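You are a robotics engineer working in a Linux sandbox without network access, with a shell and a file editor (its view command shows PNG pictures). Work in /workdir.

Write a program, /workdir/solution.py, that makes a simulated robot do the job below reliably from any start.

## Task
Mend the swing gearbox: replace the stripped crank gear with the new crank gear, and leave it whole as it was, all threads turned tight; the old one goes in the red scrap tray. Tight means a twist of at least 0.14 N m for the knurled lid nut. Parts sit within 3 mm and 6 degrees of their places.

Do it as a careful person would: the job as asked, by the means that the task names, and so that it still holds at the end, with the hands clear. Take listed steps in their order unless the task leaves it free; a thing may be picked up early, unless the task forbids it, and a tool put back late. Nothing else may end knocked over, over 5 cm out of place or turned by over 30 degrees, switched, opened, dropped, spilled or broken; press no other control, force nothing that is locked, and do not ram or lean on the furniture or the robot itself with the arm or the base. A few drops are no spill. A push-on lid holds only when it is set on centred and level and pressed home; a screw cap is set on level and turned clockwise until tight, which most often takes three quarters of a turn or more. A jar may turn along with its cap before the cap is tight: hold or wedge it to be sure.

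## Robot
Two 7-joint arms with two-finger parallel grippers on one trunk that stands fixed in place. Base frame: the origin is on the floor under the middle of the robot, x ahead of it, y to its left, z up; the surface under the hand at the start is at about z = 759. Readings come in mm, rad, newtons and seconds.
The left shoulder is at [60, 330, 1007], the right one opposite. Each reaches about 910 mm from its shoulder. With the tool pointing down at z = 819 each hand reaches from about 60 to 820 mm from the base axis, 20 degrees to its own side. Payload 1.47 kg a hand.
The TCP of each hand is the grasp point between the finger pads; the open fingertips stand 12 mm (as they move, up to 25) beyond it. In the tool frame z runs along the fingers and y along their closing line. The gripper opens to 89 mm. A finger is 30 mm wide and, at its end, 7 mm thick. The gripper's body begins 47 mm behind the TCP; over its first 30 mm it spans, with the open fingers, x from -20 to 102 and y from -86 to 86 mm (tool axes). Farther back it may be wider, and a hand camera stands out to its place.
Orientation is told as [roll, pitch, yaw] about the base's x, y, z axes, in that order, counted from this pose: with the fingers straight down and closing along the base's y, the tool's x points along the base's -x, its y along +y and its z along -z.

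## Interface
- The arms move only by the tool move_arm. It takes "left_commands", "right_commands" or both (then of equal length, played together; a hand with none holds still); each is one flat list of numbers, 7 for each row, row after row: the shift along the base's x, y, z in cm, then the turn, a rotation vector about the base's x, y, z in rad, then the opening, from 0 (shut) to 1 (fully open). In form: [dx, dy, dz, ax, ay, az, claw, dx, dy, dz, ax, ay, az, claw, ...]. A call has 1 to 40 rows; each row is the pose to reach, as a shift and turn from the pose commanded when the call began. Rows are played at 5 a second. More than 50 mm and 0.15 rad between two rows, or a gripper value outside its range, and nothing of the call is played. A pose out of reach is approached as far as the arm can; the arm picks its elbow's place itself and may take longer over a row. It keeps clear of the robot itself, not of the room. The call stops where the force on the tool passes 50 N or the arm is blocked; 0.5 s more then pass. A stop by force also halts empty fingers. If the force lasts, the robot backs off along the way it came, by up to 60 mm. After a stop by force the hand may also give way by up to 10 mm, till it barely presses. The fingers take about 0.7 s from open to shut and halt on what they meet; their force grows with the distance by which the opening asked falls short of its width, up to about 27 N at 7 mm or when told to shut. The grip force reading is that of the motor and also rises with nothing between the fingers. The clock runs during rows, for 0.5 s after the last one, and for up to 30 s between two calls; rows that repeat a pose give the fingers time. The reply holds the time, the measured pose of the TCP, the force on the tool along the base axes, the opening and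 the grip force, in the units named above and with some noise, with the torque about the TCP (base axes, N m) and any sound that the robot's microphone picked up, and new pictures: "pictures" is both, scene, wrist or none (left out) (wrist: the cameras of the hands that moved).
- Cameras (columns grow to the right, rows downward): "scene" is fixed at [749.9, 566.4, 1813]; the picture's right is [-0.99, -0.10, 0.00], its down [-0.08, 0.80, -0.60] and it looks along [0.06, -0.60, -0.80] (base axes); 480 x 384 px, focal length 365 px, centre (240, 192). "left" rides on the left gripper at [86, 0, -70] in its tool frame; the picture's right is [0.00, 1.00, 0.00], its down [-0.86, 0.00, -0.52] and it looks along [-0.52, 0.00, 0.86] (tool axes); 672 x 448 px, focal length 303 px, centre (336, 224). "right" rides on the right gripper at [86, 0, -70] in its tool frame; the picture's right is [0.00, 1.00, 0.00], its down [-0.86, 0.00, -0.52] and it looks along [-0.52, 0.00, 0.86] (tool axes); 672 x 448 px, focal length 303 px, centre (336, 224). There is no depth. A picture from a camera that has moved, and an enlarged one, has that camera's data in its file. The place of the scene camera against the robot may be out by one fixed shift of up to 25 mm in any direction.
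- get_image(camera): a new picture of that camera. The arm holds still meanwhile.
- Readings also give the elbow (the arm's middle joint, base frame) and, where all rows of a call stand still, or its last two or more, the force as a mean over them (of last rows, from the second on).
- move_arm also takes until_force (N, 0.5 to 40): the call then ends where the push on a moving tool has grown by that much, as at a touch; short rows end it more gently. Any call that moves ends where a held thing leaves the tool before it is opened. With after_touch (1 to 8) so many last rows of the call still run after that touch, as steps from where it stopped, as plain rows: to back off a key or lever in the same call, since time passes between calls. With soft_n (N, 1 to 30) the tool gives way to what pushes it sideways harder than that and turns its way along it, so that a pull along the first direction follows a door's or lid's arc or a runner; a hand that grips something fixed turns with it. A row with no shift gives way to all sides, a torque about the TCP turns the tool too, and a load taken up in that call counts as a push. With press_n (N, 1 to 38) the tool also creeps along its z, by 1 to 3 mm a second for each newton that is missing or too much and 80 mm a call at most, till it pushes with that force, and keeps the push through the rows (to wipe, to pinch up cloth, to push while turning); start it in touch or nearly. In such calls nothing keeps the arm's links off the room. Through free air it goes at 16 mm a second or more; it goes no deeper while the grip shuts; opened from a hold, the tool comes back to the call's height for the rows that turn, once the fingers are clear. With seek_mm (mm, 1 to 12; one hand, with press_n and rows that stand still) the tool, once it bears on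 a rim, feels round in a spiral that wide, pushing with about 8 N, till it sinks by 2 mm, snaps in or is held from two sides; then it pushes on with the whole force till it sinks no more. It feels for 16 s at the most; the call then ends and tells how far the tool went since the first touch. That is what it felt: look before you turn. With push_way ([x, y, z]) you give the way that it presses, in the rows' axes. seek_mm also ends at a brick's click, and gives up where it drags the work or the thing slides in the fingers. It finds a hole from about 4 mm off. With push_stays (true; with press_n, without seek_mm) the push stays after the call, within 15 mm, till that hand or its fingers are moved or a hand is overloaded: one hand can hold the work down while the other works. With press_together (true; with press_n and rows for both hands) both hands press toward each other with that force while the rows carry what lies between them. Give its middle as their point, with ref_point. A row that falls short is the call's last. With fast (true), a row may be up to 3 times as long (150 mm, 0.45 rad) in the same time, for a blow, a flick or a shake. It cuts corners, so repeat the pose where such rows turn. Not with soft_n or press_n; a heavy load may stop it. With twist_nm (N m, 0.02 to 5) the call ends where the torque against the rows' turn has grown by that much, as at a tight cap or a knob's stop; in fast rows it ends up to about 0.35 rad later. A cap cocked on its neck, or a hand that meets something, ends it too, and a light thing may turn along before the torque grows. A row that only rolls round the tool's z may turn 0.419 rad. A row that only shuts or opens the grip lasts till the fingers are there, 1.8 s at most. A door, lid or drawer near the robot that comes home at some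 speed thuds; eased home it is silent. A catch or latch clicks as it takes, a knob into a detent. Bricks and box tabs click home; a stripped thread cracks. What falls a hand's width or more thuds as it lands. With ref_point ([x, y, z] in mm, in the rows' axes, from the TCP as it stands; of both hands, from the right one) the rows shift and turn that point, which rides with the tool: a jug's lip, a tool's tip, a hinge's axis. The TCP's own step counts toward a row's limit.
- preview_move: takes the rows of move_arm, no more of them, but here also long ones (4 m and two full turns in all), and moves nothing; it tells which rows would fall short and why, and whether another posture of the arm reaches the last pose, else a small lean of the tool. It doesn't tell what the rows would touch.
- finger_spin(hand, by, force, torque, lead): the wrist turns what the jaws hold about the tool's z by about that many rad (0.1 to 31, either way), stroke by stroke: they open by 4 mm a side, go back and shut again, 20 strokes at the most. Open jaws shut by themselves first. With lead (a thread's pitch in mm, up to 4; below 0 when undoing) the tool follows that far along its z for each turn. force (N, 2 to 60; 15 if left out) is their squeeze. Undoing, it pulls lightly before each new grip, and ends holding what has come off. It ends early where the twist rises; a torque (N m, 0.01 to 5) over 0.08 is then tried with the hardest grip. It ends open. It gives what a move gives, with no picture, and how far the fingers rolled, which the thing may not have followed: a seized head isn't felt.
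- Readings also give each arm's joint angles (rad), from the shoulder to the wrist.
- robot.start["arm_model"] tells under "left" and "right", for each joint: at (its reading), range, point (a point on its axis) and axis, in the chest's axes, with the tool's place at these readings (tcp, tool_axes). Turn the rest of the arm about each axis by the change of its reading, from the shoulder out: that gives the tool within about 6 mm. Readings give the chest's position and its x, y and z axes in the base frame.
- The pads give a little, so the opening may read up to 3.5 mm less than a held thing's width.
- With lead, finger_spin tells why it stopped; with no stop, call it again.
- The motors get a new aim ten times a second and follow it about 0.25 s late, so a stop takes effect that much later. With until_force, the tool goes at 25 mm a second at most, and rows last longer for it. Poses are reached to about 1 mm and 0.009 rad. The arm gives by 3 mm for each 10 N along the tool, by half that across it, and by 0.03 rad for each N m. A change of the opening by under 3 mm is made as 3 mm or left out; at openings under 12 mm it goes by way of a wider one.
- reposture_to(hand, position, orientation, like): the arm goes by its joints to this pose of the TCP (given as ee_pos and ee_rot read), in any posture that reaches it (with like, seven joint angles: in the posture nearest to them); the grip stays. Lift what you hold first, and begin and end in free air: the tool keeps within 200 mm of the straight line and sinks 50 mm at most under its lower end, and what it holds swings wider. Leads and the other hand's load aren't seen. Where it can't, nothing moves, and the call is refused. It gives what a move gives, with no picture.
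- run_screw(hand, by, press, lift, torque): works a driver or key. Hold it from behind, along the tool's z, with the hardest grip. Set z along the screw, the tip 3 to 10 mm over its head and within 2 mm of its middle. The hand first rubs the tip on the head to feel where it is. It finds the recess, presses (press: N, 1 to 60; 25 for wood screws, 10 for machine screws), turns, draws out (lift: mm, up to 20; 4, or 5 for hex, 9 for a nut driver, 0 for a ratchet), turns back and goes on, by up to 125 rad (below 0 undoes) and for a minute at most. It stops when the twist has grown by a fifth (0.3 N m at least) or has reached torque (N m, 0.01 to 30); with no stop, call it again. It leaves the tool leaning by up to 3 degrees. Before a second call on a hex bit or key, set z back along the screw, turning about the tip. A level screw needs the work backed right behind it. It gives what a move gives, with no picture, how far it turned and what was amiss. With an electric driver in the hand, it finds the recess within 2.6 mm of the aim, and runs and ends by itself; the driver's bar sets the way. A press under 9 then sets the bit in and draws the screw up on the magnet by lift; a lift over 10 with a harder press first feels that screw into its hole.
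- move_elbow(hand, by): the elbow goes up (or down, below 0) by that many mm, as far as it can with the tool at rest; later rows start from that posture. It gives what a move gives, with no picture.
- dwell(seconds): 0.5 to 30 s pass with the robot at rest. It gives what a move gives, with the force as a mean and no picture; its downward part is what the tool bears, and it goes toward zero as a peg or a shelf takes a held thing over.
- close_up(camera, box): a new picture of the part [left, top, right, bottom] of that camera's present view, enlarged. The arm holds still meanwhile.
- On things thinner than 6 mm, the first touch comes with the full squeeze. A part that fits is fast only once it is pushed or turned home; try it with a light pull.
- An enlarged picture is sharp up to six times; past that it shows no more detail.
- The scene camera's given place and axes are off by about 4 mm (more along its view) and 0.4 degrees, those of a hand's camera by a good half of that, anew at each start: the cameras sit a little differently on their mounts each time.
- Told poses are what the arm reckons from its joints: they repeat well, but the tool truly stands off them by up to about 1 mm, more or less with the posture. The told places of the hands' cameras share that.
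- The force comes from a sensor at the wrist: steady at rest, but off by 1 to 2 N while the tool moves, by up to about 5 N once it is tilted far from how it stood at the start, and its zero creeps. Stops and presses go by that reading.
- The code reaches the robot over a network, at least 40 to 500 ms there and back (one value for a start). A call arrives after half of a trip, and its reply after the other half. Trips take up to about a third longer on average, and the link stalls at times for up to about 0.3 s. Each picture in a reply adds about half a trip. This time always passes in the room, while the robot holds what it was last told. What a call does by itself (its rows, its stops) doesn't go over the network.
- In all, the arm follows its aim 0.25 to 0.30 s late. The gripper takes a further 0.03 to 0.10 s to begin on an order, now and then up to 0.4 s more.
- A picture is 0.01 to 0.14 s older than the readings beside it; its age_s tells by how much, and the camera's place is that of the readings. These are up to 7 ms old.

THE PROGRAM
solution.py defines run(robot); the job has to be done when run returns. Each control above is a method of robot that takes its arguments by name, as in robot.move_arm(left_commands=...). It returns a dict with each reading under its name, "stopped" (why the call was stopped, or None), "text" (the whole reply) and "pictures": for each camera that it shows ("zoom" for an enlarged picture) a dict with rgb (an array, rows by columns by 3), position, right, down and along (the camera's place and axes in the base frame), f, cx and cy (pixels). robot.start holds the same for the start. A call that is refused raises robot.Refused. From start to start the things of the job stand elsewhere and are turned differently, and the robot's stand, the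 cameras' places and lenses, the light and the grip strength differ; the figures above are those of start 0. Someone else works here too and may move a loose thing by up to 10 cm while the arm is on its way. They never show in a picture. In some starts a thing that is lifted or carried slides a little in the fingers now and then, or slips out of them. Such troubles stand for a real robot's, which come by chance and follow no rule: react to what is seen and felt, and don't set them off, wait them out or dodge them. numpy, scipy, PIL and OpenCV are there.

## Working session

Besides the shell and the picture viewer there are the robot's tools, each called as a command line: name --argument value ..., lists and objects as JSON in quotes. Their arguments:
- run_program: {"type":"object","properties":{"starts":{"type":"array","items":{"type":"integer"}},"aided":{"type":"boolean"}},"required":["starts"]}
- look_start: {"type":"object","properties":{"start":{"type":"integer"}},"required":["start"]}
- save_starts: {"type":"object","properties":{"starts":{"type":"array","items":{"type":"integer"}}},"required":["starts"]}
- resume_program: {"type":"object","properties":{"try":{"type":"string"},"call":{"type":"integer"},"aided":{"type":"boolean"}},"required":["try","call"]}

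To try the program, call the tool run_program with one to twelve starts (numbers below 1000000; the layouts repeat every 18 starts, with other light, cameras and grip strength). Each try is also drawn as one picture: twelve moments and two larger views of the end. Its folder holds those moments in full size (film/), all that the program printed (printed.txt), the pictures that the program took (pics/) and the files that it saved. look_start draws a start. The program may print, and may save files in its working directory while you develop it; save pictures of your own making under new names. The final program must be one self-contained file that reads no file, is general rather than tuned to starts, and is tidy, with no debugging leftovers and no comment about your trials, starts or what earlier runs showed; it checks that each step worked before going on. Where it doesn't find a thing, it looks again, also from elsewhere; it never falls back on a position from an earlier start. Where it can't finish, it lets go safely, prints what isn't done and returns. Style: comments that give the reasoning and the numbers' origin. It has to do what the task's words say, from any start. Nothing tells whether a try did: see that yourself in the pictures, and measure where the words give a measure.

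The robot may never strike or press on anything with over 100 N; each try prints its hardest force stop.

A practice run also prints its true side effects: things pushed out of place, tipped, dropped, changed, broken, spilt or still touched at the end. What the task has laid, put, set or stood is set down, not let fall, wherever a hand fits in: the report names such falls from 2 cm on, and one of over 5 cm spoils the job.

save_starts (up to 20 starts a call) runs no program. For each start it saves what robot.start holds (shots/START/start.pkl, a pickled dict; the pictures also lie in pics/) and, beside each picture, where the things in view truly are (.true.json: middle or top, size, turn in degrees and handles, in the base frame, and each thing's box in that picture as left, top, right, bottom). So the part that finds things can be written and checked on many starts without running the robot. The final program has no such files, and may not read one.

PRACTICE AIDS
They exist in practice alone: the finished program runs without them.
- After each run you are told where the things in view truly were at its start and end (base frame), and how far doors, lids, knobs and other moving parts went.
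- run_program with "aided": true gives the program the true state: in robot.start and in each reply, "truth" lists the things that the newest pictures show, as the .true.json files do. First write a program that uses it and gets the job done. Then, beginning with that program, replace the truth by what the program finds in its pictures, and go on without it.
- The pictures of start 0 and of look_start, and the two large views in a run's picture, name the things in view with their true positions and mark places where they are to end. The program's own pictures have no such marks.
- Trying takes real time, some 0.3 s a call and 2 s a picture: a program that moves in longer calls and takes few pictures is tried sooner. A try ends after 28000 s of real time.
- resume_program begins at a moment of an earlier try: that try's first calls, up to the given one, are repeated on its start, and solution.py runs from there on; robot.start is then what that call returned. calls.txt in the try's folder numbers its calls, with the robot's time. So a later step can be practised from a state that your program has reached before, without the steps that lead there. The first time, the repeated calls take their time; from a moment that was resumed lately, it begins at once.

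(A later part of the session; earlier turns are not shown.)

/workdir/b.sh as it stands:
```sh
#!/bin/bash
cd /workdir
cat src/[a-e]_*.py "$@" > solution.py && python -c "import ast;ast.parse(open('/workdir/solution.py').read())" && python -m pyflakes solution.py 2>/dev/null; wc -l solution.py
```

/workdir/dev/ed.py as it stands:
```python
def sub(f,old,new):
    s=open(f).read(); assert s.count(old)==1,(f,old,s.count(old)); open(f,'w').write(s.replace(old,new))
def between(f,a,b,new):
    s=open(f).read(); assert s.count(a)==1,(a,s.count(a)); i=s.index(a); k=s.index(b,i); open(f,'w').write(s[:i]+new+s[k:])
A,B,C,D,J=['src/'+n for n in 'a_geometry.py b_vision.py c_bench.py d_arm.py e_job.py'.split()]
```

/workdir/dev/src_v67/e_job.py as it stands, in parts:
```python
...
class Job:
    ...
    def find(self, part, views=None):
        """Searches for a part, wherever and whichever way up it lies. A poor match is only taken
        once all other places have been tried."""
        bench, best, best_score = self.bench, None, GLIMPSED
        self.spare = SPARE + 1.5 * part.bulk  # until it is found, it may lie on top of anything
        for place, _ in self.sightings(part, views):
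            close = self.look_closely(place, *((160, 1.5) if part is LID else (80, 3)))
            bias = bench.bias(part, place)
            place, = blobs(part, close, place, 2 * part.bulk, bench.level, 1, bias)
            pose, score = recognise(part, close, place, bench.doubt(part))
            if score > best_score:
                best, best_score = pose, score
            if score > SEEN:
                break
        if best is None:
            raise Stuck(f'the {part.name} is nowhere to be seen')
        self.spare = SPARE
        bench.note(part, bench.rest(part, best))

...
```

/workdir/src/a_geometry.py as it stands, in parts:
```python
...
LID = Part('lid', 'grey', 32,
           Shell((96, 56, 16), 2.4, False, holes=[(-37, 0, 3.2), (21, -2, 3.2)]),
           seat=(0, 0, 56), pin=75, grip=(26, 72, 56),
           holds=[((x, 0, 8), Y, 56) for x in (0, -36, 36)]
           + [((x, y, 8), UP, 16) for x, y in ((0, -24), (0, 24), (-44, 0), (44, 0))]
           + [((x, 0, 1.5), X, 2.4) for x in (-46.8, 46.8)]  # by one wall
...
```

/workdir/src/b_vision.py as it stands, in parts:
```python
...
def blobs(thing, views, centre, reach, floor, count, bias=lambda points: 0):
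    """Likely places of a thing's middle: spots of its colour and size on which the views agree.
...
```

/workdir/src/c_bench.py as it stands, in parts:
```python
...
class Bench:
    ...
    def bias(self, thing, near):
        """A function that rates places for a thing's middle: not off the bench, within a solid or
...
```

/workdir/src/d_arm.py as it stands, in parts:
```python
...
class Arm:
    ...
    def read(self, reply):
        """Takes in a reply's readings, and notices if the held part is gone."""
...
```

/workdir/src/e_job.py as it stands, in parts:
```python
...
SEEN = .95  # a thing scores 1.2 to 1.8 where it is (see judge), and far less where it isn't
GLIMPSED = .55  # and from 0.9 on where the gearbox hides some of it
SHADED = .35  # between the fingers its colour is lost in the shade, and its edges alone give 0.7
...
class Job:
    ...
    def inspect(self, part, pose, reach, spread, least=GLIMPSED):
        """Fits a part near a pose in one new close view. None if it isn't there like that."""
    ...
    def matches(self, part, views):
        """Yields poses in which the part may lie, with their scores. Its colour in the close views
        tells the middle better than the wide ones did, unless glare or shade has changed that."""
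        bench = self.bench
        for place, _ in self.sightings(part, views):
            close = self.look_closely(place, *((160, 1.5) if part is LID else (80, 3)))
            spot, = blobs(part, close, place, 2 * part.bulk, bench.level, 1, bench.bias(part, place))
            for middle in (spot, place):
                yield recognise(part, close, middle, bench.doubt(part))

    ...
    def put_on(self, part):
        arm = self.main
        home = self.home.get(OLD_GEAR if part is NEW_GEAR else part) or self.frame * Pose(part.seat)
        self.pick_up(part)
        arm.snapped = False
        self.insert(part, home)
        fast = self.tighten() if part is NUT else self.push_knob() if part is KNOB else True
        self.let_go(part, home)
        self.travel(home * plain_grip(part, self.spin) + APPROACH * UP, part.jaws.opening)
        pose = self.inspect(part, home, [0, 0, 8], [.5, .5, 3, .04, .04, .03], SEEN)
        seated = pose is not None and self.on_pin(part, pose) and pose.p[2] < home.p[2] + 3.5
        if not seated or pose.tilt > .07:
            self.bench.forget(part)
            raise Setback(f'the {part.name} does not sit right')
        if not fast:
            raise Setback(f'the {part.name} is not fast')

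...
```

```bash
cd /workdir; cat src/b_vision.py
```

```text
# ---------------------------------------------------------------------------------------------
# Seeing
# ---------------------------------------------------------------------------------------------

CLIPPED = 250  # within the grain of 255, a channel no longer tells how bright a thing is


def bench_colour(*pictures):
    """The log colour of the bench top: the commonest hue among wide pictures' bright pixels."""
    pixels = np.vstack([cv2.blur(rgb, (5, 5))[::4, ::4].reshape(-1, 3) for rgb in pictures])
    tops = pixels.max(1)
    bright = min(np.percentile(tops, 60), np.percentile(tops[tops < CLIPPED], 85))
    logs = np.log(pixels[(tops >= bright) & (tops < CLIPPED)] + 6.)
    hues = logs[:, [0, 2]] - logs[:, 1:2]
    near = np.ones(len(hues), bool)
    for radius in (.08, .04, .03, .02):
        nearer = np.abs(hues - np.median(hues[near], 0)).max(1) < radius
        near = nearer if nearer.any() else near
    return np.median(logs[near], 0)


class View:
    """A picture with its camera. A hand's picture also knows where the fingers are in it."""

    def __init__(self, picture, white, tool=None, opening=None, shift=np.zeros(3)):
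        self.rgb, self.white, self.tool, self.opening = picture['rgb'], white, tool, opening
        self.eye = np.array(picture['position'], float) + (0 if tool is None else tool.R @ shift)
        self.axes = np.array([picture['right'], picture['down'], picture['along']], float)
        self.focal, self.centre = picture['f'], np.array([picture['cx'], picture['cy']]) - .5
        self.edge_maps = {}

    def project(self, points):
        seen = (points - self.eye) @ self.axes.T
        return self.centre + self.focal * seen[..., :2] / np.maximum(seen[..., 2:], 1)

    def scale(self, point):
        """Pixels to a millimetre at this point."""
        return self.focal / length(point - self.eye)

    def sample(self, image, points):
        """Values of an image where these points show; zero outside of it."""
        pixels = self.project(points).astype(np.float32).reshape(-1, 1, 2)
        chunks = np.array_split(pixels, len(pixels) // 32000 + 1)  # remap's limit is 2 ** 15
        values = [cv2.remap(image, chunk.reshape(1, -1, 2), None, cv2.INTER_LINEAR)[0]
                  for chunk in chunks]
        return np.concatenate(values).reshape(points.shape[:-1] + image.shape[2:])

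    def sees(self, points, margin):
        """Which points are in the picture, and by this margin clear of the fingers."""
        pixels = self.project(points)
        seen = (pixels > 2).all(-1) & (pixels < np.array(self.rgb.shape[1::-1]) - 3).all(-1)
        if self.tool is not None:
            local = self.tool.local(points)
            # Each point is tested against the finger on its own side, mirrored to +y.
            mirror = np.where([False, True, False] & (local < 0), -1, 1)
            eye = self.tool.local(self.eye) * mirror
            rays = local * mirror - eye + 1e-6
            for low, high in finger_blocks(self.opening):
                a, b = (low - margin - eye) / rays, (high + margin - eye) / rays
                seen &= np.minimum(a, b).max(-1) > np.minimum(np.maximum(a, b).min(-1), 1)
        return seen

    def edges(self, blur):
        """The direction of the edges (as a vector at twice its angle) at a blur in pixels.

        Contrast is divided out down to the grain of the picture, so that the faint outline of the
        white gear on the pale bench counts as much as that of the black knob."""
        level = max(0, round(2 * np.log2(blur)))
        if level not in self.edge_maps:
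            blur = 2 ** (level / 2)
            opponents = np.float32([[.33, 1.4, -.8], [.34, -1.4, -.8], [.33, 0, 1.6]])
            logs = cv2.GaussianBlur(np.log(self.rgb + np.float32(12)) @ opponents, (0, 0), blur)
            dx, dy = (cv2.Sobel(logs, -1, *order) * (blur / 8) for order in ((1, 0), (0, 1)))
            xx, yy, xy = (dx * dx).sum(2), (dy * dy).sum(2), (dx * dy).sum(2)
            energy = (xx + yy + cv2.GaussianBlur(xx + yy, (0, 0), 2.5 * blur)) / 2 + .015 ** 2
            self.edge_maps[level] = np.dstack([xx - yy, 2 * xy]) / energy[..., None]
        return self.edge_maps[level]

    def logs(self, rgb):
        """Log colours relative to the bench. Overexposed, the bench itself would pass for white,
        so a clipped channel is taken to be at least as far over the bench as the others."""
        logs, clipped = np.log(rgb + 6) - np.float32(self.white), rgb > CLIPPED
        least = np.where(clipped, logs.max(2, keepdims=True), logs).min(2, keepdims=True)
        return np.where(clipped, np.maximum(logs, least), logs)

    def colours(self):
        """For each of COLOURS, the chance at each pixel that it is that colour."""
        logs = self.logs(cv2.GaussianBlur(np.float32(self.rgb), (0, 0), max(1, self.focal / 500)))
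        tones = np.dstack([logs.mean(2), logs[..., 0] - logs[..., 1], logs[..., 2] - logs[..., 1]])
        likeness = collections.Counter()
        for name, mean, spread in COLOURS:
            distance = (((tones - np.float32(mean)) / np.float32(spread)) ** 2).sum(2)
            # Long tails allow for gloss and shade.
            likeness[name] += (1 + distance / 8) ** -5.5 / np.float32(np.prod(spread))
        total = sum(likeness.values()) + 8  # the constant stands for all other colours
        return {name: value / total for name, value in likeness.items()}


class Outline:
    """The edges of a shape that a view should show, if the shape stands about at this pose."""

    def __init__(self, shape, pose, view):
        eye = pose.local(view.eye)
        curves = shape.curves(eye)
        points, ways = (np.vstack([curve[i] for curve in curves]) for i in (0, 1))
        toothed = np.concatenate([np.full(len(curve[0]), curve[2]) for curve in curves])
        steps = np.geomspace(.6, 2 * shape.radius + shape.height, 24)[:, None]
        seen = ~shape.blocks(points[:, None] + unit(eye - points)[:, None] * steps).any(1)
        seen &= view.sees(pose(points), .3)
        self.points, self.toothed, self.view = points[seen], toothed[seen], view
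        along = view.project(pose(self.points + .1 * ways[seen])) - view.project(pose(self.points))
        angles = 2 * np.arctan2(along[:, 1], along[:, 0])
        self.normals = -np.stack([np.cos(angles), np.sin(angles)], 1)
        self.scale = view.scale(pose(shape.middle))

    def response(self, poses, blur):
        """For each pose, the summed strength of edges that run the right way (blur in mm)."""
        total = np.zeros(len(poses.p))
        # Teeth make a smooth edge only at a blur of about their own size.
        for which, width in ((~self.toothed, blur), (self.toothed, max(blur, .8))):
            if which.any():
                edges = self.view.edges(width * self.scale)
                found = self.view.sample(edges, poses(self.points[which]))
                total += (found * self.normals[which]).sum((1, 2))
        return total


def edge_score(outlines, poses, blur):
    """About 1 where the whole outline lies on edges; a few points alone can't score that."""
    count = sum(len(outline.points) for outline in outlines)
    return sum(outline.response(poses, blur) for outline in outlines) / max(count, 40)


def colour_score(thing, pose, views, shifts):
    """How much more of the thing's colour lies within its silhouette than round it (-1 to 1)."""
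    shape, total = thing.shape, 0
    size = np.hypot(shape.radius, shape.height / 2)
    across = np.linspace(-1.2 * size, 1.2 * size, 17)
    for view in views:
        sight = unit(pose.local(view.eye) - shape.middle)
        side = unit(np.cross(sight, [.6, .8, .01]))
        screen = shape.middle + grid(across, across) @ np.array([side, np.cross(sight, side)])
        rays = screen[:, None] + np.linspace(-size, size, 21)[:, None] * sight
        within = shape.covers(rays).any(1)
        border = ndimage.binary_dilation(within.reshape(17, 17), np.ones((3, 3))).ravel() & ~within
        seen = view.sees(pose(screen), 0)
        within, border = within & seen, border & seen
        weights = within / max(within.sum(), 5) - border / max(border.sum(), 5)
        if weights.any():
            points = (pose + shifts)(screen[weights != 0])
            total = total + view.sample(view.colours[thing.colour], points) @ weights[weights != 0]
    return total / len(views)


def refine(shape, pose, views, spread, blurs):
    """Moves a pose onto the edges, from coarse blur to fine, by the cross-entropy method.

    spread tells how far it is likely to be off: along the base's axes, then about its own."""
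    spread = np.array(spread, float)
    free = spread > 0
    travel = (spread * np.repeat([1, .7 * shape.radius + 5], 3))[free]

    def moved(samples):
        change = np.zeros(samples.shape[:-1] + (6,))
        change[..., free] = samples * spread[free]
        return pose.about(shape.middle, pose.R @ turn(change[..., 3:])) + change[..., :3]

    random = np.random.default_rng(0)
    weights = np.log(21 / np.arange(1, 21))
    weights /= weights.sum()
    mean, scatter = np.zeros(free.sum()), 0
    for blur in blurs:
        outlines = [Outline(shape, moved(mean), view) for view in views]
        scatter = scatter + np.diag(np.minimum(1.5 * blur / travel, 1) ** 2)
        for _ in range(5):
            samples = random.multivariate_normal(mean, scatter, 200)
            # Going one spread away from the guess has to gain about 1 % of a perfect score.
            merit = 60 * edge_score(outlines, moved(samples), blur) - (samples ** 2).sum(1) / 2
            best = samples[np.argsort(-merit)[:len(weights)]]
            scatter, mean = ((best - mean).T * weights) @ (best - mean), weights @ best
    return moved(mean)


def judge(thing, pose, views):
    """Edge and colour score together: near 2 for a thing in full view, near 0 for bare bench."""
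    outlines = [Outline(thing.shape, pose, view) for view in views]
    edges = edge_score(outlines, pose[None], .25)
    return float((edges + colour_score(thing, pose, views, np.zeros((1, 3))))[0])


def best_of(thing, poses, views):
    return max(((judge(thing, pose, views), pose) for pose in poses), key=lambda pair: pair[0])


def fit(thing, views, guesses, reach, spread, keep=1):
    """Tries each guessed pose at all shifts within reach, and refines the best few that differ."""
    shape, grain = thing.shape, thing.shape.grain
    shifts = grain * grid(*(np.arange(-(far // grain), far // grain + 1) for far in reach))
    poses, scores = [], []
    for guess in guesses:
        outlines = [Outline(shape, guess, view) for view in views]
        score = edge_score(outlines, guess + shifts, .65 * grain)
        score += colour_score(thing, guess, views, shifts)
        poses.append(guess + shifts[np.argmax(score)])
        scores.append(score.max())
    # Poses differ by their axis and, for a box, by the line of its long side.
    traits = [np.append(pose.axis, np.outer(pose.R[:, 0], pose.R[:, 0]) * isinstance(shape, Shell))
              for pose in poses]
    blurs = np.geomspace(.6 * grain, .2, 4)
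    return [refine(shape, poses[i], views, spread, blurs)
            for i in peaks(np.array(traits), scores, .45, keep)]


def recognise(thing, views, middle, doubt):
    """The pose of a thing that lies any way up about at this point, and its score.

    doubt tells what to take off the score of a pose in which the thing could hardly lie."""
    shape, boxy = thing.shape, isinstance(thing.shape, Shell)
    count = 70 if boxy else 200  # directions spread evenly by the golden angle, 24 or 14 deg apart
    ups = turn(UP, 2.39996 * np.arange(count)) @ turn(Y, np.arccos(np.linspace(1, -1, count)))
    if boxy:  # its twins cover the other half of the directions, and of the turns about them
        ups = (ups[:count // 2, None] @ turn(UP, around(24)[:12])).reshape(-1, 3, 3)
    guesses = [Pose(middle - up @ shape.middle, up) for up in ups]

    def merit(pose):
        """The views disagree by about a millimetre, so each judges the pose nudged to suit it."""
        nudged = (refine(shape, pose, [view], [1.5] * 3 + [0] * 3, (.6, .3)) for view in views)
        scores = [judge(thing, near, [view]) for near, view in zip(nudged, views)]
        return np.mean(scores) - doubt(pose)

    reach, spread = [3.01 * shape.grain] * 3, [1.5 * shape.grain] * 3 + [.3, .3, .3 * boxy]
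    merits = {pose: merit(pose) for pose in fit(thing, views, guesses, reach, spread, keep=8)}
    best = max(merits, key=merits.get)
    for twin in shape.twins:
        pose, = fit(thing, views, [best * twin], reach, spread)
        merits[pose] = merit(pose)
    return max(merits.items(), key=lambda pair: pair[1])


def blobs(thing, views, centre, reach, floor, count, bias=lambda points: 0):
    """Likely places of a thing's middle: spots of its colour and size on which the views agree.
    Such a spot scores 0.3 to 0.6, and bias adds what else is known about the places."""
    across = np.arange(-reach, reach + 1, thing.bulk / 4)
    heights = np.arange(8, 105, min(thing.bulk / 2, 8))  # it may lie on top of the gearbox
    points = grid(centre[0] + across, centre[1] + across, floor + heights)
    total = witnesses = 0
    for view in views:
        chance, size = view.colours[thing.colour], thing.bulk * view.scale(centre)
        spot, surround = (cv2.GaussianBlur(chance, (0, 0), k * size) for k in (.5, 1.6))
        seen = view.sees(points, 3)
        total, witnesses = total + view.sample(spot - surround, points) * seen, witnesses + seen
    # One view alone is worth less and leaves the height open: then the lowest place is taken.
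    scores = total / np.maximum(witnesses, 1.33) - .0005 * (points[:, 2] - floor) + bias(points)
    return [points[i] for i in peaks(points * [1, 1, .3], scores, 2 * thing.bulk, count)]


def likenesses(thing, views, centre, reach, floor, count, bias):
    """Likely places of a round thing's middle by its outline alone, if it stands on the bench. The
    white gear scores 0.4 to 0.8 even where glare has taken its colour, clutter about 0.3."""
    across = np.arange(-reach, reach + 1, thing.shape.grain)
    feet = grid(centre[0] + across, centre[1] + across, [floor])
    total = witnesses = 0
    for view in views:
        ahead = Pose(view.eye + view.axes[2] * (floor - view.eye[2]) / view.axes[2, 2])
        seen = view.sees(feet, 3)
        total += seen * edge_score([Outline(thing.shape, ahead, view)], Pose(feet), 1.5)
        witnesses += seen
    points = feet + thing.shape.middle
    scores = total / np.maximum(witnesses, 1.33) + bias(points)
    return [points[i] for i in peaks(points, scores, 2 * thing.bulk, count)]


def find_gearbox(views, centre, reach, floors, pitch):
    """The rough pose of the whole gearbox from its pattern of colours, and a score up to 1."""
    along, abreast = np.arange(-50, 121, 24), [-20, 10, 40]
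    plate = np.vstack([grid(along, [-33, 55], [8]), grid([-55], abreast, [8])])
    beside = np.vstack([grid(along, [-58, 81], [0]), grid([-80], abreast, [0])])
    pattern = [('green', 3, plate), ('bench', 1, beside),  # colour, weight and points
               ('grey', 1, grid([-14, 0, 40], [-16, 16], [72])),
               ('brass', 1.5, grid([-37], [0], [84, 90])),
               ('black', 1, grid([21], [-2], [92, 100]))]

    def blurred(view, colour, width):
        return cv2.GaussianBlur(view.colours[colour], (0, 0), width * view.scale(centre))

    chances = [{colour: blurred(view, colour, pitch / 2) for colour, _, _ in pattern}
               for view in views]
    across = np.arange(-reach, reach + 1, pitch)
    places = grid(centre[0] + across, centre[1] + across, floors)
    # Only places with some green near them are worth the whole pattern.
    green = sum(view.sample(blurred(view, 'green', 40), places) for view in views)
    places = places[np.argsort(-green)[:2500]]
    found = []
    for yaw in around(int(400 / pitch)):
        poses = Pose(places, turn(UP, yaw))
        score = sum(weight * view.sample(chance[colour], poses(points)).mean(1)
                    for view, chance in zip(views, chances) for colour, weight, points in pattern)
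        found.append((poses[np.argmax(score)], score.max() / 7.5 / len(views)))
    return max(found, key=lambda pair: pair[1])


def camera_shift(pictures, tool):
    """How far a hand camera sits from its told place (tool frame), judged by the open fingers.

    The brightest value of each pixel over several pictures leaves the black fingers on a light
    ground. tool is the pose at the first picture."""
    view = View(dict(pictures[0], rgb=np.max([picture['rgb'] for picture in pictures], 0)), None)
    jaws, across = OpenJaws(), np.arange(-6, 6.1, .75)
    shifts = grid(across, across, np.arange(-16, 16.1, 1.6)) @ view.axes
    scores = edge_score([Outline(jaws, tool, view)], tool + shifts, 1)
    fits = [refine(jaws, tool + shifts[i], [view], [2, 2, 2, 0, 0, 0], (.6, .35))
            for i in peaks(shifts, scores, 3, 3)]
    best = max(fits, key=lambda pose: edge_score([Outline(jaws, pose, view)], pose[None], .35)[0])
    return -tool.local(best.p)
```

```bash
cd /workdir; cat src/a_geometry.py
```

```text
"""Mend the swing gearbox: replace its stripped crank gear.

The order is that of the leaflet on the bench: knob, nut, lid, worm wheel and stripped gear come
off, the stripped gear goes into the red tray, then new gear, wheel, lid, nut and knob go on.

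One arm does the work. Its hand camera finds each part by fitting the part's outline to the edges
and colours in the pictures. A part is looked at again on the way to every grip, watched while it
is carried and checked once it is fitted. One that was moved or has fallen is searched for, stood
upright within reach (by either arm) and then taken as usual.

Lengths are in mm, angles in rad, forces in N.
"""
import collections
import contextlib
import functools
import itertools
import re

import cv2
import numpy as np
from scipy import ndimage
from scipy.spatial.transform import Rotation


class Setback(Exception):
    """A step did not work, but can be tried again after a new look."""


class Stuck(Exception):
    """The job cannot go on."""


# ---------------------------------------------------------------------------------------------
# Geometry
# ---------------------------------------------------------------------------------------------

PI = np.pi
X, Y, UP = np.eye(3)
DOWN = np.diag([-1., 1., -1.])  # the tool's axes at zero roll, pitch and yaw


def length(v):
    return np.linalg.norm(v, axis=-1)


def unit(v):
    return v / np.maximum(length(v), 1e-9)[..., None]


def wrap(angle):
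    return (angle + PI) % (2 * PI) - PI


def turn(axis, angle=1.):
    """Matrices of turns by angle about axis; without an angle, axis is a rotation vector."""
    vectors = np.asarray(axis, float) * np.asarray(angle, float)[..., None]
    return Rotation.from_rotvec(vectors.reshape(-1, 3)).as_matrix().reshape(vectors.shape + (3,))


def swing(a, b):
    """Rotation vector of the shortest turn from direction a to direction b."""
    return unit(np.cross(a, b)) * np.arccos(np.clip((a * b).sum(-1), -1, 1))[..., None]


def grid(*axes):
    return np.stack(np.meshgrid(*axes, indexing='ij'), -1).reshape(-1, len(axes))


def around(count):
    return np.arange(count) * 2 * PI / count


def peaks(points, scores, apart, count):
    """Indices of the best scoring points that lie at least this far apart."""
    scores, found = np.array(scores, float), []
    while len(found) < count and np.isfinite(scores).any():
        found.append(np.argmax(scores))
        scores[length(points - points[found[-1]]) < apart] = -np.inf
    return found


def upper_hull(values):
    """Indices of the corners of a string drawn taut over evenly spaced values."""
    corners = [0]
    while corners[-1] < len(values) - 1:
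        rises = np.array(values[corners[-1] + 1:]) - values[corners[-1]]
        slopes = rises / np.arange(1, len(rises) + 1)
        corners.append(corners[-1] + 1 + np.flatnonzero(slopes > slopes.max() - .01)[-1])
    return corners


class Pose:
    """A place p and axes R (as columns), or an array of such poses."""

    def __init__(self, p, R=np.eye(3)):
        p = np.asarray(p, float)
        shape = np.broadcast_shapes(p.shape[:-1], R.shape[:-2])
        self.p, self.R = np.broadcast_to(p, shape + (3,)), np.broadcast_to(R, shape + (3, 3))

    def __call__(self, points):
        """Carries a point, or a list of points, from this frame to the outer one."""
        points = np.asarray(points, float)
        if points.ndim == 1:
            return self.p + self.R @ points
        return self.p[..., None, :] + points @ self.R.swapaxes(-1, -2)

    def local(self, points):
        return (points - self.p) @ self.R

    def __mul__(self, other):
        return Pose(self.p + (self.R @ other.p[..., None])[..., 0], self.R @ other.R)

    def __add__(self, shift):
        return Pose(self.p + shift, self.R)

    def __getitem__(self, index):
        return Pose(self.p[index], self.R[index])

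    def inverse(self):
        R = self.R.swapaxes(-1, -2)
        return Pose(-(R @ self.p[..., None])[..., 0], R)

    def about(self, point, R):
        """This pose given the axes R, while its own point stays where it is."""
        return Pose(self(point) - R @ point, R)

    def angle_to(self, other):
        return np.arccos(np.clip(((self.R * other.R).sum((-1, -2)) - 1) / 2, -1, 1))

    @property
    def axis(self):
        return self.R[..., 2]

    @property
    def tilt(self):
        return np.arccos(np.clip(self.R[..., 2, 2], -1, 1))

    @property
    def upright(self):
        return self.tilt < .001

    @property
    def heading(self):
        return np.arctan2(self.R[..., 1, 0], self.R[..., 0, 0])


def circle(radius, z, step, centre=(0, 0)):
    """Points along a level circle, and its direction at each."""
    angles = around(max(10, int(2 * PI * radius / step)))
    x, y = np.cos(angles), np.sin(angles)
    points = np.stack([centre[0] + radius * x, centre[1] + radius * y, z + 0 * x], 1)
    return points, np.stack([-y, x, 0 * x], 1)


def line(a, b, step):
    """Points along a line, and its direction at each."""
    a, b = np.array(a, float), np.array(b, float)
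    count = max(1, int(length(b - a) / step))
    share = (np.arange(count)[:, None] + .5) / count
    return a + share * (b - a), np.tile(unit(b - a), (count, 1))


def skin(low, high, step):
    """Points all over the faces of a block, its corners among them."""
    points = grid(*(np.linspace(a, b, int(np.ceil((b - a) / step)) + 1)
                    for a, b in zip(low, high)))
    return points[((points == low) | (points == high)).any(1)]


class Round:
    """A turned part: its profile (radius, height) from the foot up, the rims that show as edges
    from any side, and the radii at which it has teeth."""

    step = 1.2
    grain = 2.6  # pitch of a search for it: its outline still catches an edge half that far off

    def __init__(self, profile, rims, teeth=()):
        self.profile = np.array([(0, 0), *profile, (0, profile[-1][1])], float)
        self.rims, self.teeth = rims, teeth
        self.radius, self.height = self.profile.max(0)
        self.middle = UP * self.height / 2
        rings = [a + share * (b - a) for a, b in zip(self.profile, self.profile[1:])
                 for share in np.arange(0, 1, 2.5 / length(b - a))]
        self.points = np.vstack([circle(r, z, 2.5)[0] for r, z in rings])
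        # Turned over about its widest part, it looks much the same from above.
        waist = self.profile[self.profile[:, 0] > self.radius - 1, 1].mean()
        self.twins = [Pose(UP * 2 * waist, turn(Y, PI))]

    def covers(self, points):
        radii, heights = self.profile.T
        limit = np.interp(points[..., 2], heights + 1e-4 * np.arange(len(heights)), radii)
        return length(points[..., :2]) < limit - .15

    blocks = covers

    def curves(self, eye):
        """The rims and the silhouette as seen from eye: points, directions, toothed or not."""
        found = [(*circle(r, z, self.step * (1 if r > 4 else .6)), r) for r, z in self.rims]
        distance, bearing = max(length(eye[:2]), 1e-6), np.arctan2(eye[1], eye[0])
        below = PI
        for (r0, z0), (r1, z1) in zip(self.profile, self.profile[1:]):
            # This band of the surface faces the eye within `half` to each side of its bearing.
            offset = r0 * (z1 - z0) + (r1 - r0) * (eye[2] - z0)
            half = np.arccos(np.clip(offset / max(distance * (z1 - z0), 1e-6), -1, 1))
            if 0 < half < PI:
                for angle in (bearing - half, bearing + half):
                    out = turn(UP, angle) @ X
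                    found.append((*line(r0 * out + z0 * UP, r1 * out + z1 * UP, self.step), r0))
            if r0 > 0 and (r0, z0) not in self.rims:
                points, ways = circle(r0, z0, self.step)
                aside = np.arccos(np.clip(points[:, :2] @ eye[:2] / r0 / distance, -1, 1))
                brink = (aside < half) != (aside < below)
                found.append((points[brink], ways[brink], r0))
            below = half
        return [(points, ways, r in self.teeth) for points, ways, r in found]


class Shell:
    """A thin-walled box, open at its top (a tray) or at its foot (a lid)."""

    step = 3.
    grain = 7.

    def __init__(self, size, wall, open_top, holes=()):
        self.size, self.wall = np.array(size, float), wall
        self.open_top, self.holes = open_top, holes
        self.radius, self.height = length(self.size[:2]) / 2, size[2]
        self.middle = UP * self.height / 2
        half = self.size / 2
        points = np.vstack([skin(self.middle - half + inset, self.middle + half - inset, 3)
                            for inset in (0, wall - .01)])
        self.points = points[~self.hollow(points)]
        # Turned over or end for end, only its holes tell the difference.
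        self.twins = [Pose([0, 0, 0]).about(self.middle, turn(axis, PI)) for axis in (X, Y, UP)]

    def hollow(self, points):
        depth = points[..., 2] if self.open_top else self.height - points[..., 2]
        within = (np.abs(points[..., :2]) < self.size[:2] / 2 - self.wall).all(-1)
        return within & (depth > self.wall)

    def covers(self, points):
        return (np.abs(points - self.middle) < self.size / 2 - .15).all(-1)

    def blocks(self, points):
        return self.covers(points) & ~self.hollow(points)

    def curves(self, eye):
        """Its twelve edges, and its holes, sampled densely to give them weight."""
        corners = np.array([[1, 1, 0], [-1, 1, 0], [-1, -1, 0], [1, -1, 0]]) * self.size / 2
        rise = self.height * UP
        found = [line(a, b, self.step) for p, q in zip(corners, np.roll(corners, 1, 0))
                 for a, b in ((p, q), (p + rise, q + rise), (p, p + rise))]
        face = self.height - (self.wall + .4 if eye[2] < self.height else 0)
        found += [circle(r, face, .7, (x, y)) for x, y, r in self.holes]
        return [(points, ways, False) for points, ways in found]


# ---------------------------------------------------------------------------------------------
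# The things of the job
#
# Sizes and places within the gearbox were measured on it with the hand camera. The gearbox frame
# has its origin on the bench under the middle of the lid, x from the nut toward the motor, z up.
# A part's own frame has its origin in the middle of its foot.
# ---------------------------------------------------------------------------------------------

Jaws = collections.namedtuple('Jaws', 'opening width')  # before and after a grip, and during it


class Thing:
    """Something to find. Its colour names an entry of COLOURS, its bulk is a rough radius."""

    def __init__(self, name, colour, bulk, shape):
        self.name, self.colour, self.bulk, self.shape = name, colour, bulk, shape


class Part(Thing):
    """A part of the gearbox.

    seat: where its foot sits in the gearbox. pin: the height of its foot where it meets its pin.
    grip: for the plain grip from above, the TCP's height over the foot, the opening that fits
    into the gearbox beforehand, and the width held.
    holds: where else the pads can bear: a point, the closing line and the width.
    """

    def __init__(self, name, colour, bulk, shape, seat, pin, grip, holds):
        super().__init__(name, colour, bulk, shape)
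        self.seat, self.pin, self.holds = np.array(seat, float), pin, holds
        self.grip_height, self.jaws = grip[0], Jaws(*grip[1:])


def crank_gear(name, colour, radius):
    shape = Round([(radius, 0), (radius, 5.8), (6.8, 5.8), (6.8, 26)],
                  [(radius, 0), (radius, 5.8), (6.8, 5.8), (6.8, 26), (2.9, 26), (2.9, 0)],
                  teeth=[radius])
    return Part(name, colour, 15, shape, seat=(-6, -2, 40), pin=61, grip=(38, 28, 13),
                holds=[((0, 0, 19), Y, 13), ((0, 0, 2.9), Y, 40.5), ((0, 0, 13), UP, 26)])


KNOB = Part('knob', 'black', 10,
            Round([(7, 0), (7, 12), (11, 15), (11, 25.4), (9.9, 27), (3, 28)], [(7, 0), (2.7, 0)]),
            seat=(21, -2, 74), pin=87, grip=(35, 40, 22),
            holds=[((0, 0, 20.5), Y, 22), ((0, 0, 4), Y, 14), ((0, 0, 14), UP, 28)])
NUT = Part('lid nut', 'brass', 10,
           Round([(6, 0), (6, 7.5), (11, 7.5), (10.75, 20)],
                 [(6, 0), (11, 7.5), (10.75, 20), (2.95, 20), (2.95, 0)]),
           seat=(-37, 0, 72), pin=81, grip=(32, 36, 21.3),
           holds=[((0, 0, 13.8), Y, 21.3), ((0, 0, 10), UP, 20)])
LID = Part('lid', 'grey', 32,
           Shell((96, 56, 16), 2.4, False, holes=[(-37, 0, 3.2), (21, -2, 3.2)]),
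           seat=(0, 0, 56), pin=75, grip=(26, 72, 56),
           holds=[((x, 0, 8), Y, 56) for x in (0, -36, 36)]
           + [((x, y, 8), UP, 16) for x, y in ((0, -24), (0, 24), (-44, 0), (44, 0))]
           + [((x, 0, 1.5), X, 2.4) for x in (-46.8, 46.8)]  # by one wall
           + [((x, y, 1.5), Y, 2.4) for x in (0, -27, 27) for y in (-26.8, 26.8)])
WHEEL = Part('worm wheel', 'blue', 13,
             Round([(7, 0), (7, 8), (16.5, 8), (16.5, 13.6), (6.7, 13.6), (6.7, 26)],
                   [(7, 0), (16.5, 8), (16.5, 13.6), (6.7, 13.6), (6.7, 26), (2.9, 26), (2.9, 0)],
                   teeth=[7, 16.5]),
             seat=(21, -2, 40), pin=87, grip=(42.5, 28, 13),
             holds=[((0, 0, 21), Y, 13), ((0, 0, 10.8), Y, 34), ((0, 0, 13), UP, 26)])
OLD_GEAR = crank_gear('stripped crank gear', 'brown', 19.9)
NEW_GEAR = crank_gear('new crank gear', 'white', 19.5)
TRAY = Thing('scrap tray', 'red', 55, Shell((110, 90, 25), 4, True))
TRAY_FLOOR = 4

# What stays of the gearbox, as blocks (x from, x to, y from, y to, top); later ones win.
HOUSING = [(-62, 130, -40, 63, 8),  # base plate
           *((x, x + 9, y, y + 9, 12) for x in (-58, 117) for y in (-36, 50)),  # its bolts
           (-48, 48, -28, 28, 56), (-45, 45, -25, 25, 40),  # walls and floor of the box
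           (8, 45, 13, 22, 55),  # worm
           (48, 62, -2, 36, 68), (62, 130, -22, 56, 95), (130, 150, 12, 22, 56)]  # motor
PINS = [(-37, 0, 81), (-6, -2, 61), (21, -2, 87)]  # stud, crank pin and long shaft, 5 mm thick

# Mean and spread of each colour as (log brightness, log red/green, log blue/green). They are
# taken relative to the bench top, which cancels a camera's gain and colour cast.
COLOURS = [('bench', (-.05, 0, 0), (.25, .012, .018)),
           ('black', (-1.2, -.02, .05), (.35, .05, .06)),
           ('brass', (-.35, .17, -.6), (.45, .07, .18)),
           ('grey', (-.3, -.033, .085), (.45, .02, .025)),
           ('grey', (-.65, -.005, .02), (.18, .02, .03)),  # an upright face, lit by the bench
           ('blue', (-.7, -.32, .5), (.45, .13, .15)),
           ('brown', (-.7, .24, -.34), (.35, .05, .08)),
           ('white', (0, -.017, .04), (.22, .012, .015)),
           ('green', (-.8, -.24, -.02), (.4, .07, .04)),
           ('red', (-.75, .75, .04), (.45, .2, .09))]


# ---------------------------------------------------------------------------------------------
# The hand, in the tool frame
# ---------------------------------------------------------------------------------------------

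OPEN = 88.7


def fingertip(opening):
    """How far the fingertips stand beyond the TCP; they move on arcs (measured by touch)."""
    return np.interp(opening, [0, 12, 30, 40, 56, 66, 89], [24.3, 25.3, 25.1, 24.1, 22, 19.8, 12.3])


def finger_blocks(opening):
    """Opposite corners of the blocks of the finger on the +y side, as the hand camera sees it."""
    inner, tip = opening / 2, fingertip(opening)
    return np.array([[[-14, inner, tip - 50], [14, inner + 9, tip]],
                     [[-10, inner, tip - 50], [10, inner + 12.5, tip - 18]],
                     [[-15, inner, tip - 58], [15, inner + 20, tip - 39]],
                     [[-15, inner, -60], [15, inner + 42, tip - 52]]])


@functools.lru_cache(None)
def hand_points(*openings):
    """Points all over the fingers at these openings, and over body, camera and wrist."""
    finger = [skin(*block, step) for opening in openings
              for block, step in zip(finger_blocks(opening), (5, 10, 15, 20))]
    body = [skin((-20, -50, -77), (20, 50, -47), 20), skin((20, -25, -100), (102, 25, -47), 20),
            skin((-48, -55, -290), (48, 55, -77), 40)]
    return np.vstack(finger + [points * [1, -1, 1] for points in finger] + body)


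class OpenJaws:
    """The edges of the fully open fingers that their camera sees."""

    radius, height, middle = 55, 0, np.zeros(3)
    edges = [((13, 53.65, 11.2), (13, 53.65, -3.8), 1), ((13, 53, 12.16), (13, 48.6, 12.16), .4),
             ((9, 44.4, 9.48), (-10, 44.4, 9.48), 2), ((-13.93, 44.4, 8), (-13.93, 44.4, -22), 2),
             ((10, 56.96, -7), (10, 56.96, -26), 2)]

    def blocks(self, points):
        return np.zeros(points.shape[:-1], bool)

    def curves(self, eye):
        return [(points * side, ways * side, False) for side in ([1, 1, 1], [1, -1, 1])
                for points, ways in (line(*edge) for edge in self.edges)]


def hand_axes(yaw, lean=np.zeros(3)):
    """The tool's axes when it is turned by yaw and then leant by a level rotation vector."""
    return turn(lean) @ turn(UP, yaw) @ DOWN


def yaw_and_lean(tool):
    lean = swing(-UP, tool.axis)
    return Pose(tool.p, turn(-lean) @ tool.R @ DOWN).heading, lean


def glide(start, goal, sweep, count):
    """Even steps from one pose of the tool to another, while its yaw changes by sweep."""
    (yaw, lean), (_, last_lean) = yaw_and_lean(start), yaw_and_lean(goal)
    return [Pose(start.p + share * (goal.p - start.p),
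                 hand_axes(yaw + share * sweep, lean + share * (last_lean - lean)))
            for share in np.arange(1, count + 1) / count]
```

```bash
cd /workdir; cp -r src dev/src_v68; python - <<'E'
exec(open('dev/ed.py').read())
sub(J,"""            spot, = blobs(part, close, place, 2 * part.bulk, bench.level, 1, bench.bias(part, place))
""","""            bias = bench.bias(part, place)
            spot, = blobs(part, close, place, 2 * part.bulk, bench.level, 1, bias)
""")
sub(J,"""        pose = self.inspect(part, home, [0, 0, 8], [.5, .5, 3, .04, .04, .03], SEEN)
""","""        least = SEEN if part is LID else GLIMPSED  # the open box would pass for a glimpse of the lid
        pose = self.inspect(part, home, [0, 0, 8], [.5, .5, 3, .04, .04, .03], least)
""")
E
awk 'length>100{print FILENAME": "FNR}' src/*.py; cat dev/hook.py | head -80; cat dev/gainhook.py; cat /tmp/k.py
```

```text
src/e_job.py: 737


# ======================= DEV HOOK =======================
import pickle as _pickle, time as _time, traceback as _tb
np.set_printoptions(suppress=True,precision=2,linewidth=220)
_DEPTH=[0]; _PICS=[]; _TR={}; _CALLS=[0]; _CLOCK=[0]; _STAT=[]
_NAMES={'knob':'swing knob','lid nut':'knurled lid nut','lid':'gearbox lid','worm wheel':'worm wheel','stripped crank gear':'stripped crank gear','new crank gear':'new crank gear','scrap tray':'red scrap tray'}
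def _log(*a):
    with open('log.txt','a') as f: print(' '*_DEPTH[0]+' '.join(map(str,a)),file=f)
def _fmt(x):
    if isinstance(x,Thing): return x.name
    if isinstance(x,Arm): return x.side
    if isinstance(x,Pose):
        if x.p.ndim>1: return 'poses'
        if x.R[2,2]<-.3:
            y,l=yaw_and_lean(x); return f'<{x.p.round(1)} yaw {np.degrees(y):.0f} lean {np.degrees(length(l)):.0f}>'
        return f'<{x.p.round(1)} hd {np.degrees(x.heading):.0f} tilt {np.degrees(x.tilt):.1f}>'
    if isinstance(x,View): return 'v'
    if isinstance(x,(list,tuple)): return '['+','.join(_fmt(y) for y in x[:6])+']'
    if isinstance(x,(float,np.floating)): return f'{x:.2f}'
    if callable(x): return 'f'
    return str(x)[:60]
class _Proxy:
    def __init__(s,r): s._r=r; s.start=r.start; s.Refused=r.Refused; _TR.update({o['name']:o for o in r.start.get('truth') or []})
    def __getattr__(s,n):
        f=getattr(s._r,n)
        def g(**k):
            r=f(**k); _CALLS[0]+=1; _CLOCK[0]=r.get('clock',_CLOCK[0])
            _TR.update({o['name']:o for o in r.get('truth') or []})
            side=k.get('hand') or ('left' if 'left_commands' in k else 'right' if 'right_commands' in k else None)
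            for c,p in (r.get('pictures') or {}).items():
                q=dict(p); q['png']=cv2.imencode('.jpg',q.pop('rgb')[:,:,::-1],[1,95])[1]
                a=[a for a in _JOB[0].arms if a.side==k.get('camera')]
                _PICS.append(dict(tag=str(_CALLS[0]),pic=q,tool=a and (a[0].tool.p,a[0].tool.R),width=a and a[0].opening,truth=r.get('truth'),side=k.get('camera')))
                _log(f'#{_CALLS[0]} pic {len(_PICS)-1}')
            if side and n!='preview_move':
                extra=[x[:170] for x in r['text'].split('\n') if x and not x.startswith(('left_','right_','chest','clock','left joints','right joints'))]
                o={a:b for a,b in k.items() if 'commands' not in a and a!='hand'}
                rows=len(k.get(side+'_commands',[]))//7
                _log(f'#{_CALLS[0]} t{r["clock"]} {side[0]} {rows}r',_fmt(Pose(r[side+'_ee_pos'],Rotation.from_euler('xyz',r[side+'_ee_rot']).as_matrix()@DOWN)),'F',np.array(r[side+'_ft_force']),'w',r[side+'_width'],'j',np.array(r[side+'_joint angles']),'e',round(r[side+'_elbow'][2]-1007),o or '',extra or '')
            elif n=='preview_move': _log(f'#{_CALLS[0]} preview',r['text'][:330].replace('\n',' '))
            return r
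        return g
_JOB=[None]
def _wrap(cls,n):
    f=getattr(cls,n)
    def g(s,*a,**k):
        _log('>',n,*map(_fmt,a),k or ''); _DEPTH[0]+=1; t=_time.process_time()
        try: r=f(s,*a,**k)
        except Exception as e:
            _DEPTH[0]-=1; _log('!',n,repr(e),'' if isinstance(e,(Setback,Stuck)) else _tb.format_exc()); raise
        _DEPTH[0]-=1
        t=_time.process_time()-t
        if r is not None or t>3: _log('<',n,_fmt(r),f'{t:.1f}s',_err(a[0],r) if n=='inspect' and r is not None else '')
        return r
    setattr(cls,n,g)
def _err(part,pose):
    o=_TR.get(_NAMES[part.name])
    return '' if o is None else f'ERR {pose(part.shape.middle)-np.array(o["centre"])}'
for _n in 'survey first_sight measure_gearbox set_frame touch_bench find_tray fit_tray find inspect plain_way resting_place take let_go set_down set_aside shift insert tighten push_knob take_off scrap scrapped put_on withdraw'.split():
    if hasattr(Job,_n): _wrap(Job,_n)
_wrap(Arm,'reset')
_judge=judge
def judge(thing,pose,views):
    s=_judge(thing,pose,views)
    import sys
    who=sys._getframe(1).f_code.co_name
    if who not in ('merit','<listcomp>','<genexpr>'): _log('judge',who,thing.name,f'{s:.2f}',_fmt(pose),_err(thing,pose))
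    return s
_best_of=best_of
def best_of(thing,poses,views):
    import sys
    s,pose=_best_of(thing,poses,views)
    _log('judge',sys._getframe(1).f_code.co_name,thing.name,f'{s:.2f}',_fmt(pose),_err(thing,pose),'' if pose is poses[0] or length(pose.p-poses[0].p)<1.5 else 'ALT')
    return s,pose
_recognise=recognise
def recognise(thing,views,middle,doubt):
    p,s=_recognise(thing,views,middle,doubt); _log('recognise',thing.name,middle,f'{s:.2f}',_fmt(p),_err(thing,p)); return p,s
_init=Job.__init__
def _i(s,robot): _JOB[0]=s; _init(s,robot)

# ---- brighter or darker pictures (dev only) ----
_GAIN=[1]
_CASES=[(1.35,1.35,1.35),(.55,.55,.55),(1.0,1.15,1.4),(.75,.68,.55)]
def _gain(r):
    for p in (r.get('pictures') or {}).values():
        p['rgb']=np.uint8(np.clip(p['rgb']*np.float32(_GAIN[0])+.5+_NZ.normal(0,2,p['rgb'].shape),0,255))
    return r
_NZ=np.random.default_rng(0)
class _G:
    def __init__(s,r): s._r=r; s.start=_gain(r.start); s.Refused=r.Refused
    def __getattr__(s,n):
        f=getattr(s._r,n); return lambda **k:_gain(f(**k))
_run2=run
def run(robot):
    _GAIN[0]=_CASES[_K]; print('gain',_GAIN[0])
    return _run2(_G(robot))
_K=0
```

```bash
cd /workdir; python - <<'E'
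exec(open('dev/ed.py').read())
sub(J,"""        least = SEEN if part is LID else GLIMPSED  # the open box would pass for a glimpse of the lid
""","""        least = SEEN if part is LID else SHADED  # the open box looks half like the lid
""")
sub(J,"""        least = SEEN if part is LID else SHADED  # the open box looks half like the lid
""","""        least = SEEN if part is LID else (SEEN + GLIMPSED) / 2  # the open box looks much like it
""")
E
awk 'length>100{print FILENAME": "FNR}' src/*.py; echo "_K=0" > /tmp/k.py; ./b.sh dev/hook.py dev/gainhook.py /tmp/k.py
```

```text
1971 solution.py
```

run_program --starts '[1014]' --aided true

```text
start 1014: the program ran to its end; ended at 1073 s after 448 calls; force stops 0; side effects: none; picture: runs/077_start1014/film.png
truly, at the start (base frame, mm): new crank gear middle [515.0, 15.0, 772.0], turned -98.0 degrees; gearbox lid middle [610.0, -42.0, 823.0], turned -90.0 degrees; knurled lid nut middle [610.0, -5.0, 841.0], turned -90.0 degrees; swing knob middle [608.0, -63.0, 847.0], turned -90.0 degrees; swing scrap top [604.0, 146.0, 763.0], turned -51.0 degrees; red scrap tray middle [604.0, 146.0, 771.0], turned -51.0 degrees
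truly, at the end (base frame, mm): gearbox lid middle [611.0, -43.0, 823.0], turned -90.0 degrees; knurled lid nut middle [610.0, -5.0, 841.0], turned -68.0 degrees; swing knob middle [608.0, -63.0, 847.0], turned -91.0 degrees; stripped crank gear middle [609.0, 139.0, 776.0], turned -90.0 degrees; swing scrap top [604.0, 146.0, 763.0], turned -51.0 degrees
truly, parts that move: press ram slides from 0 (shut) to 44 (open) mm: -0 at the start, -0 to -0 on the way, -0 at the end; press lever turns from 0 (shut) to 115 (open) degrees: -0 at the start, -0 to -0 on the way, -0 at the end
gain (1.35, 1.35, 1.35)
fit the new crank gear: the new crank gear does not sit right; trying again
The gearbox is mended.
calls 448 clock 1073.2 cpu 273
```

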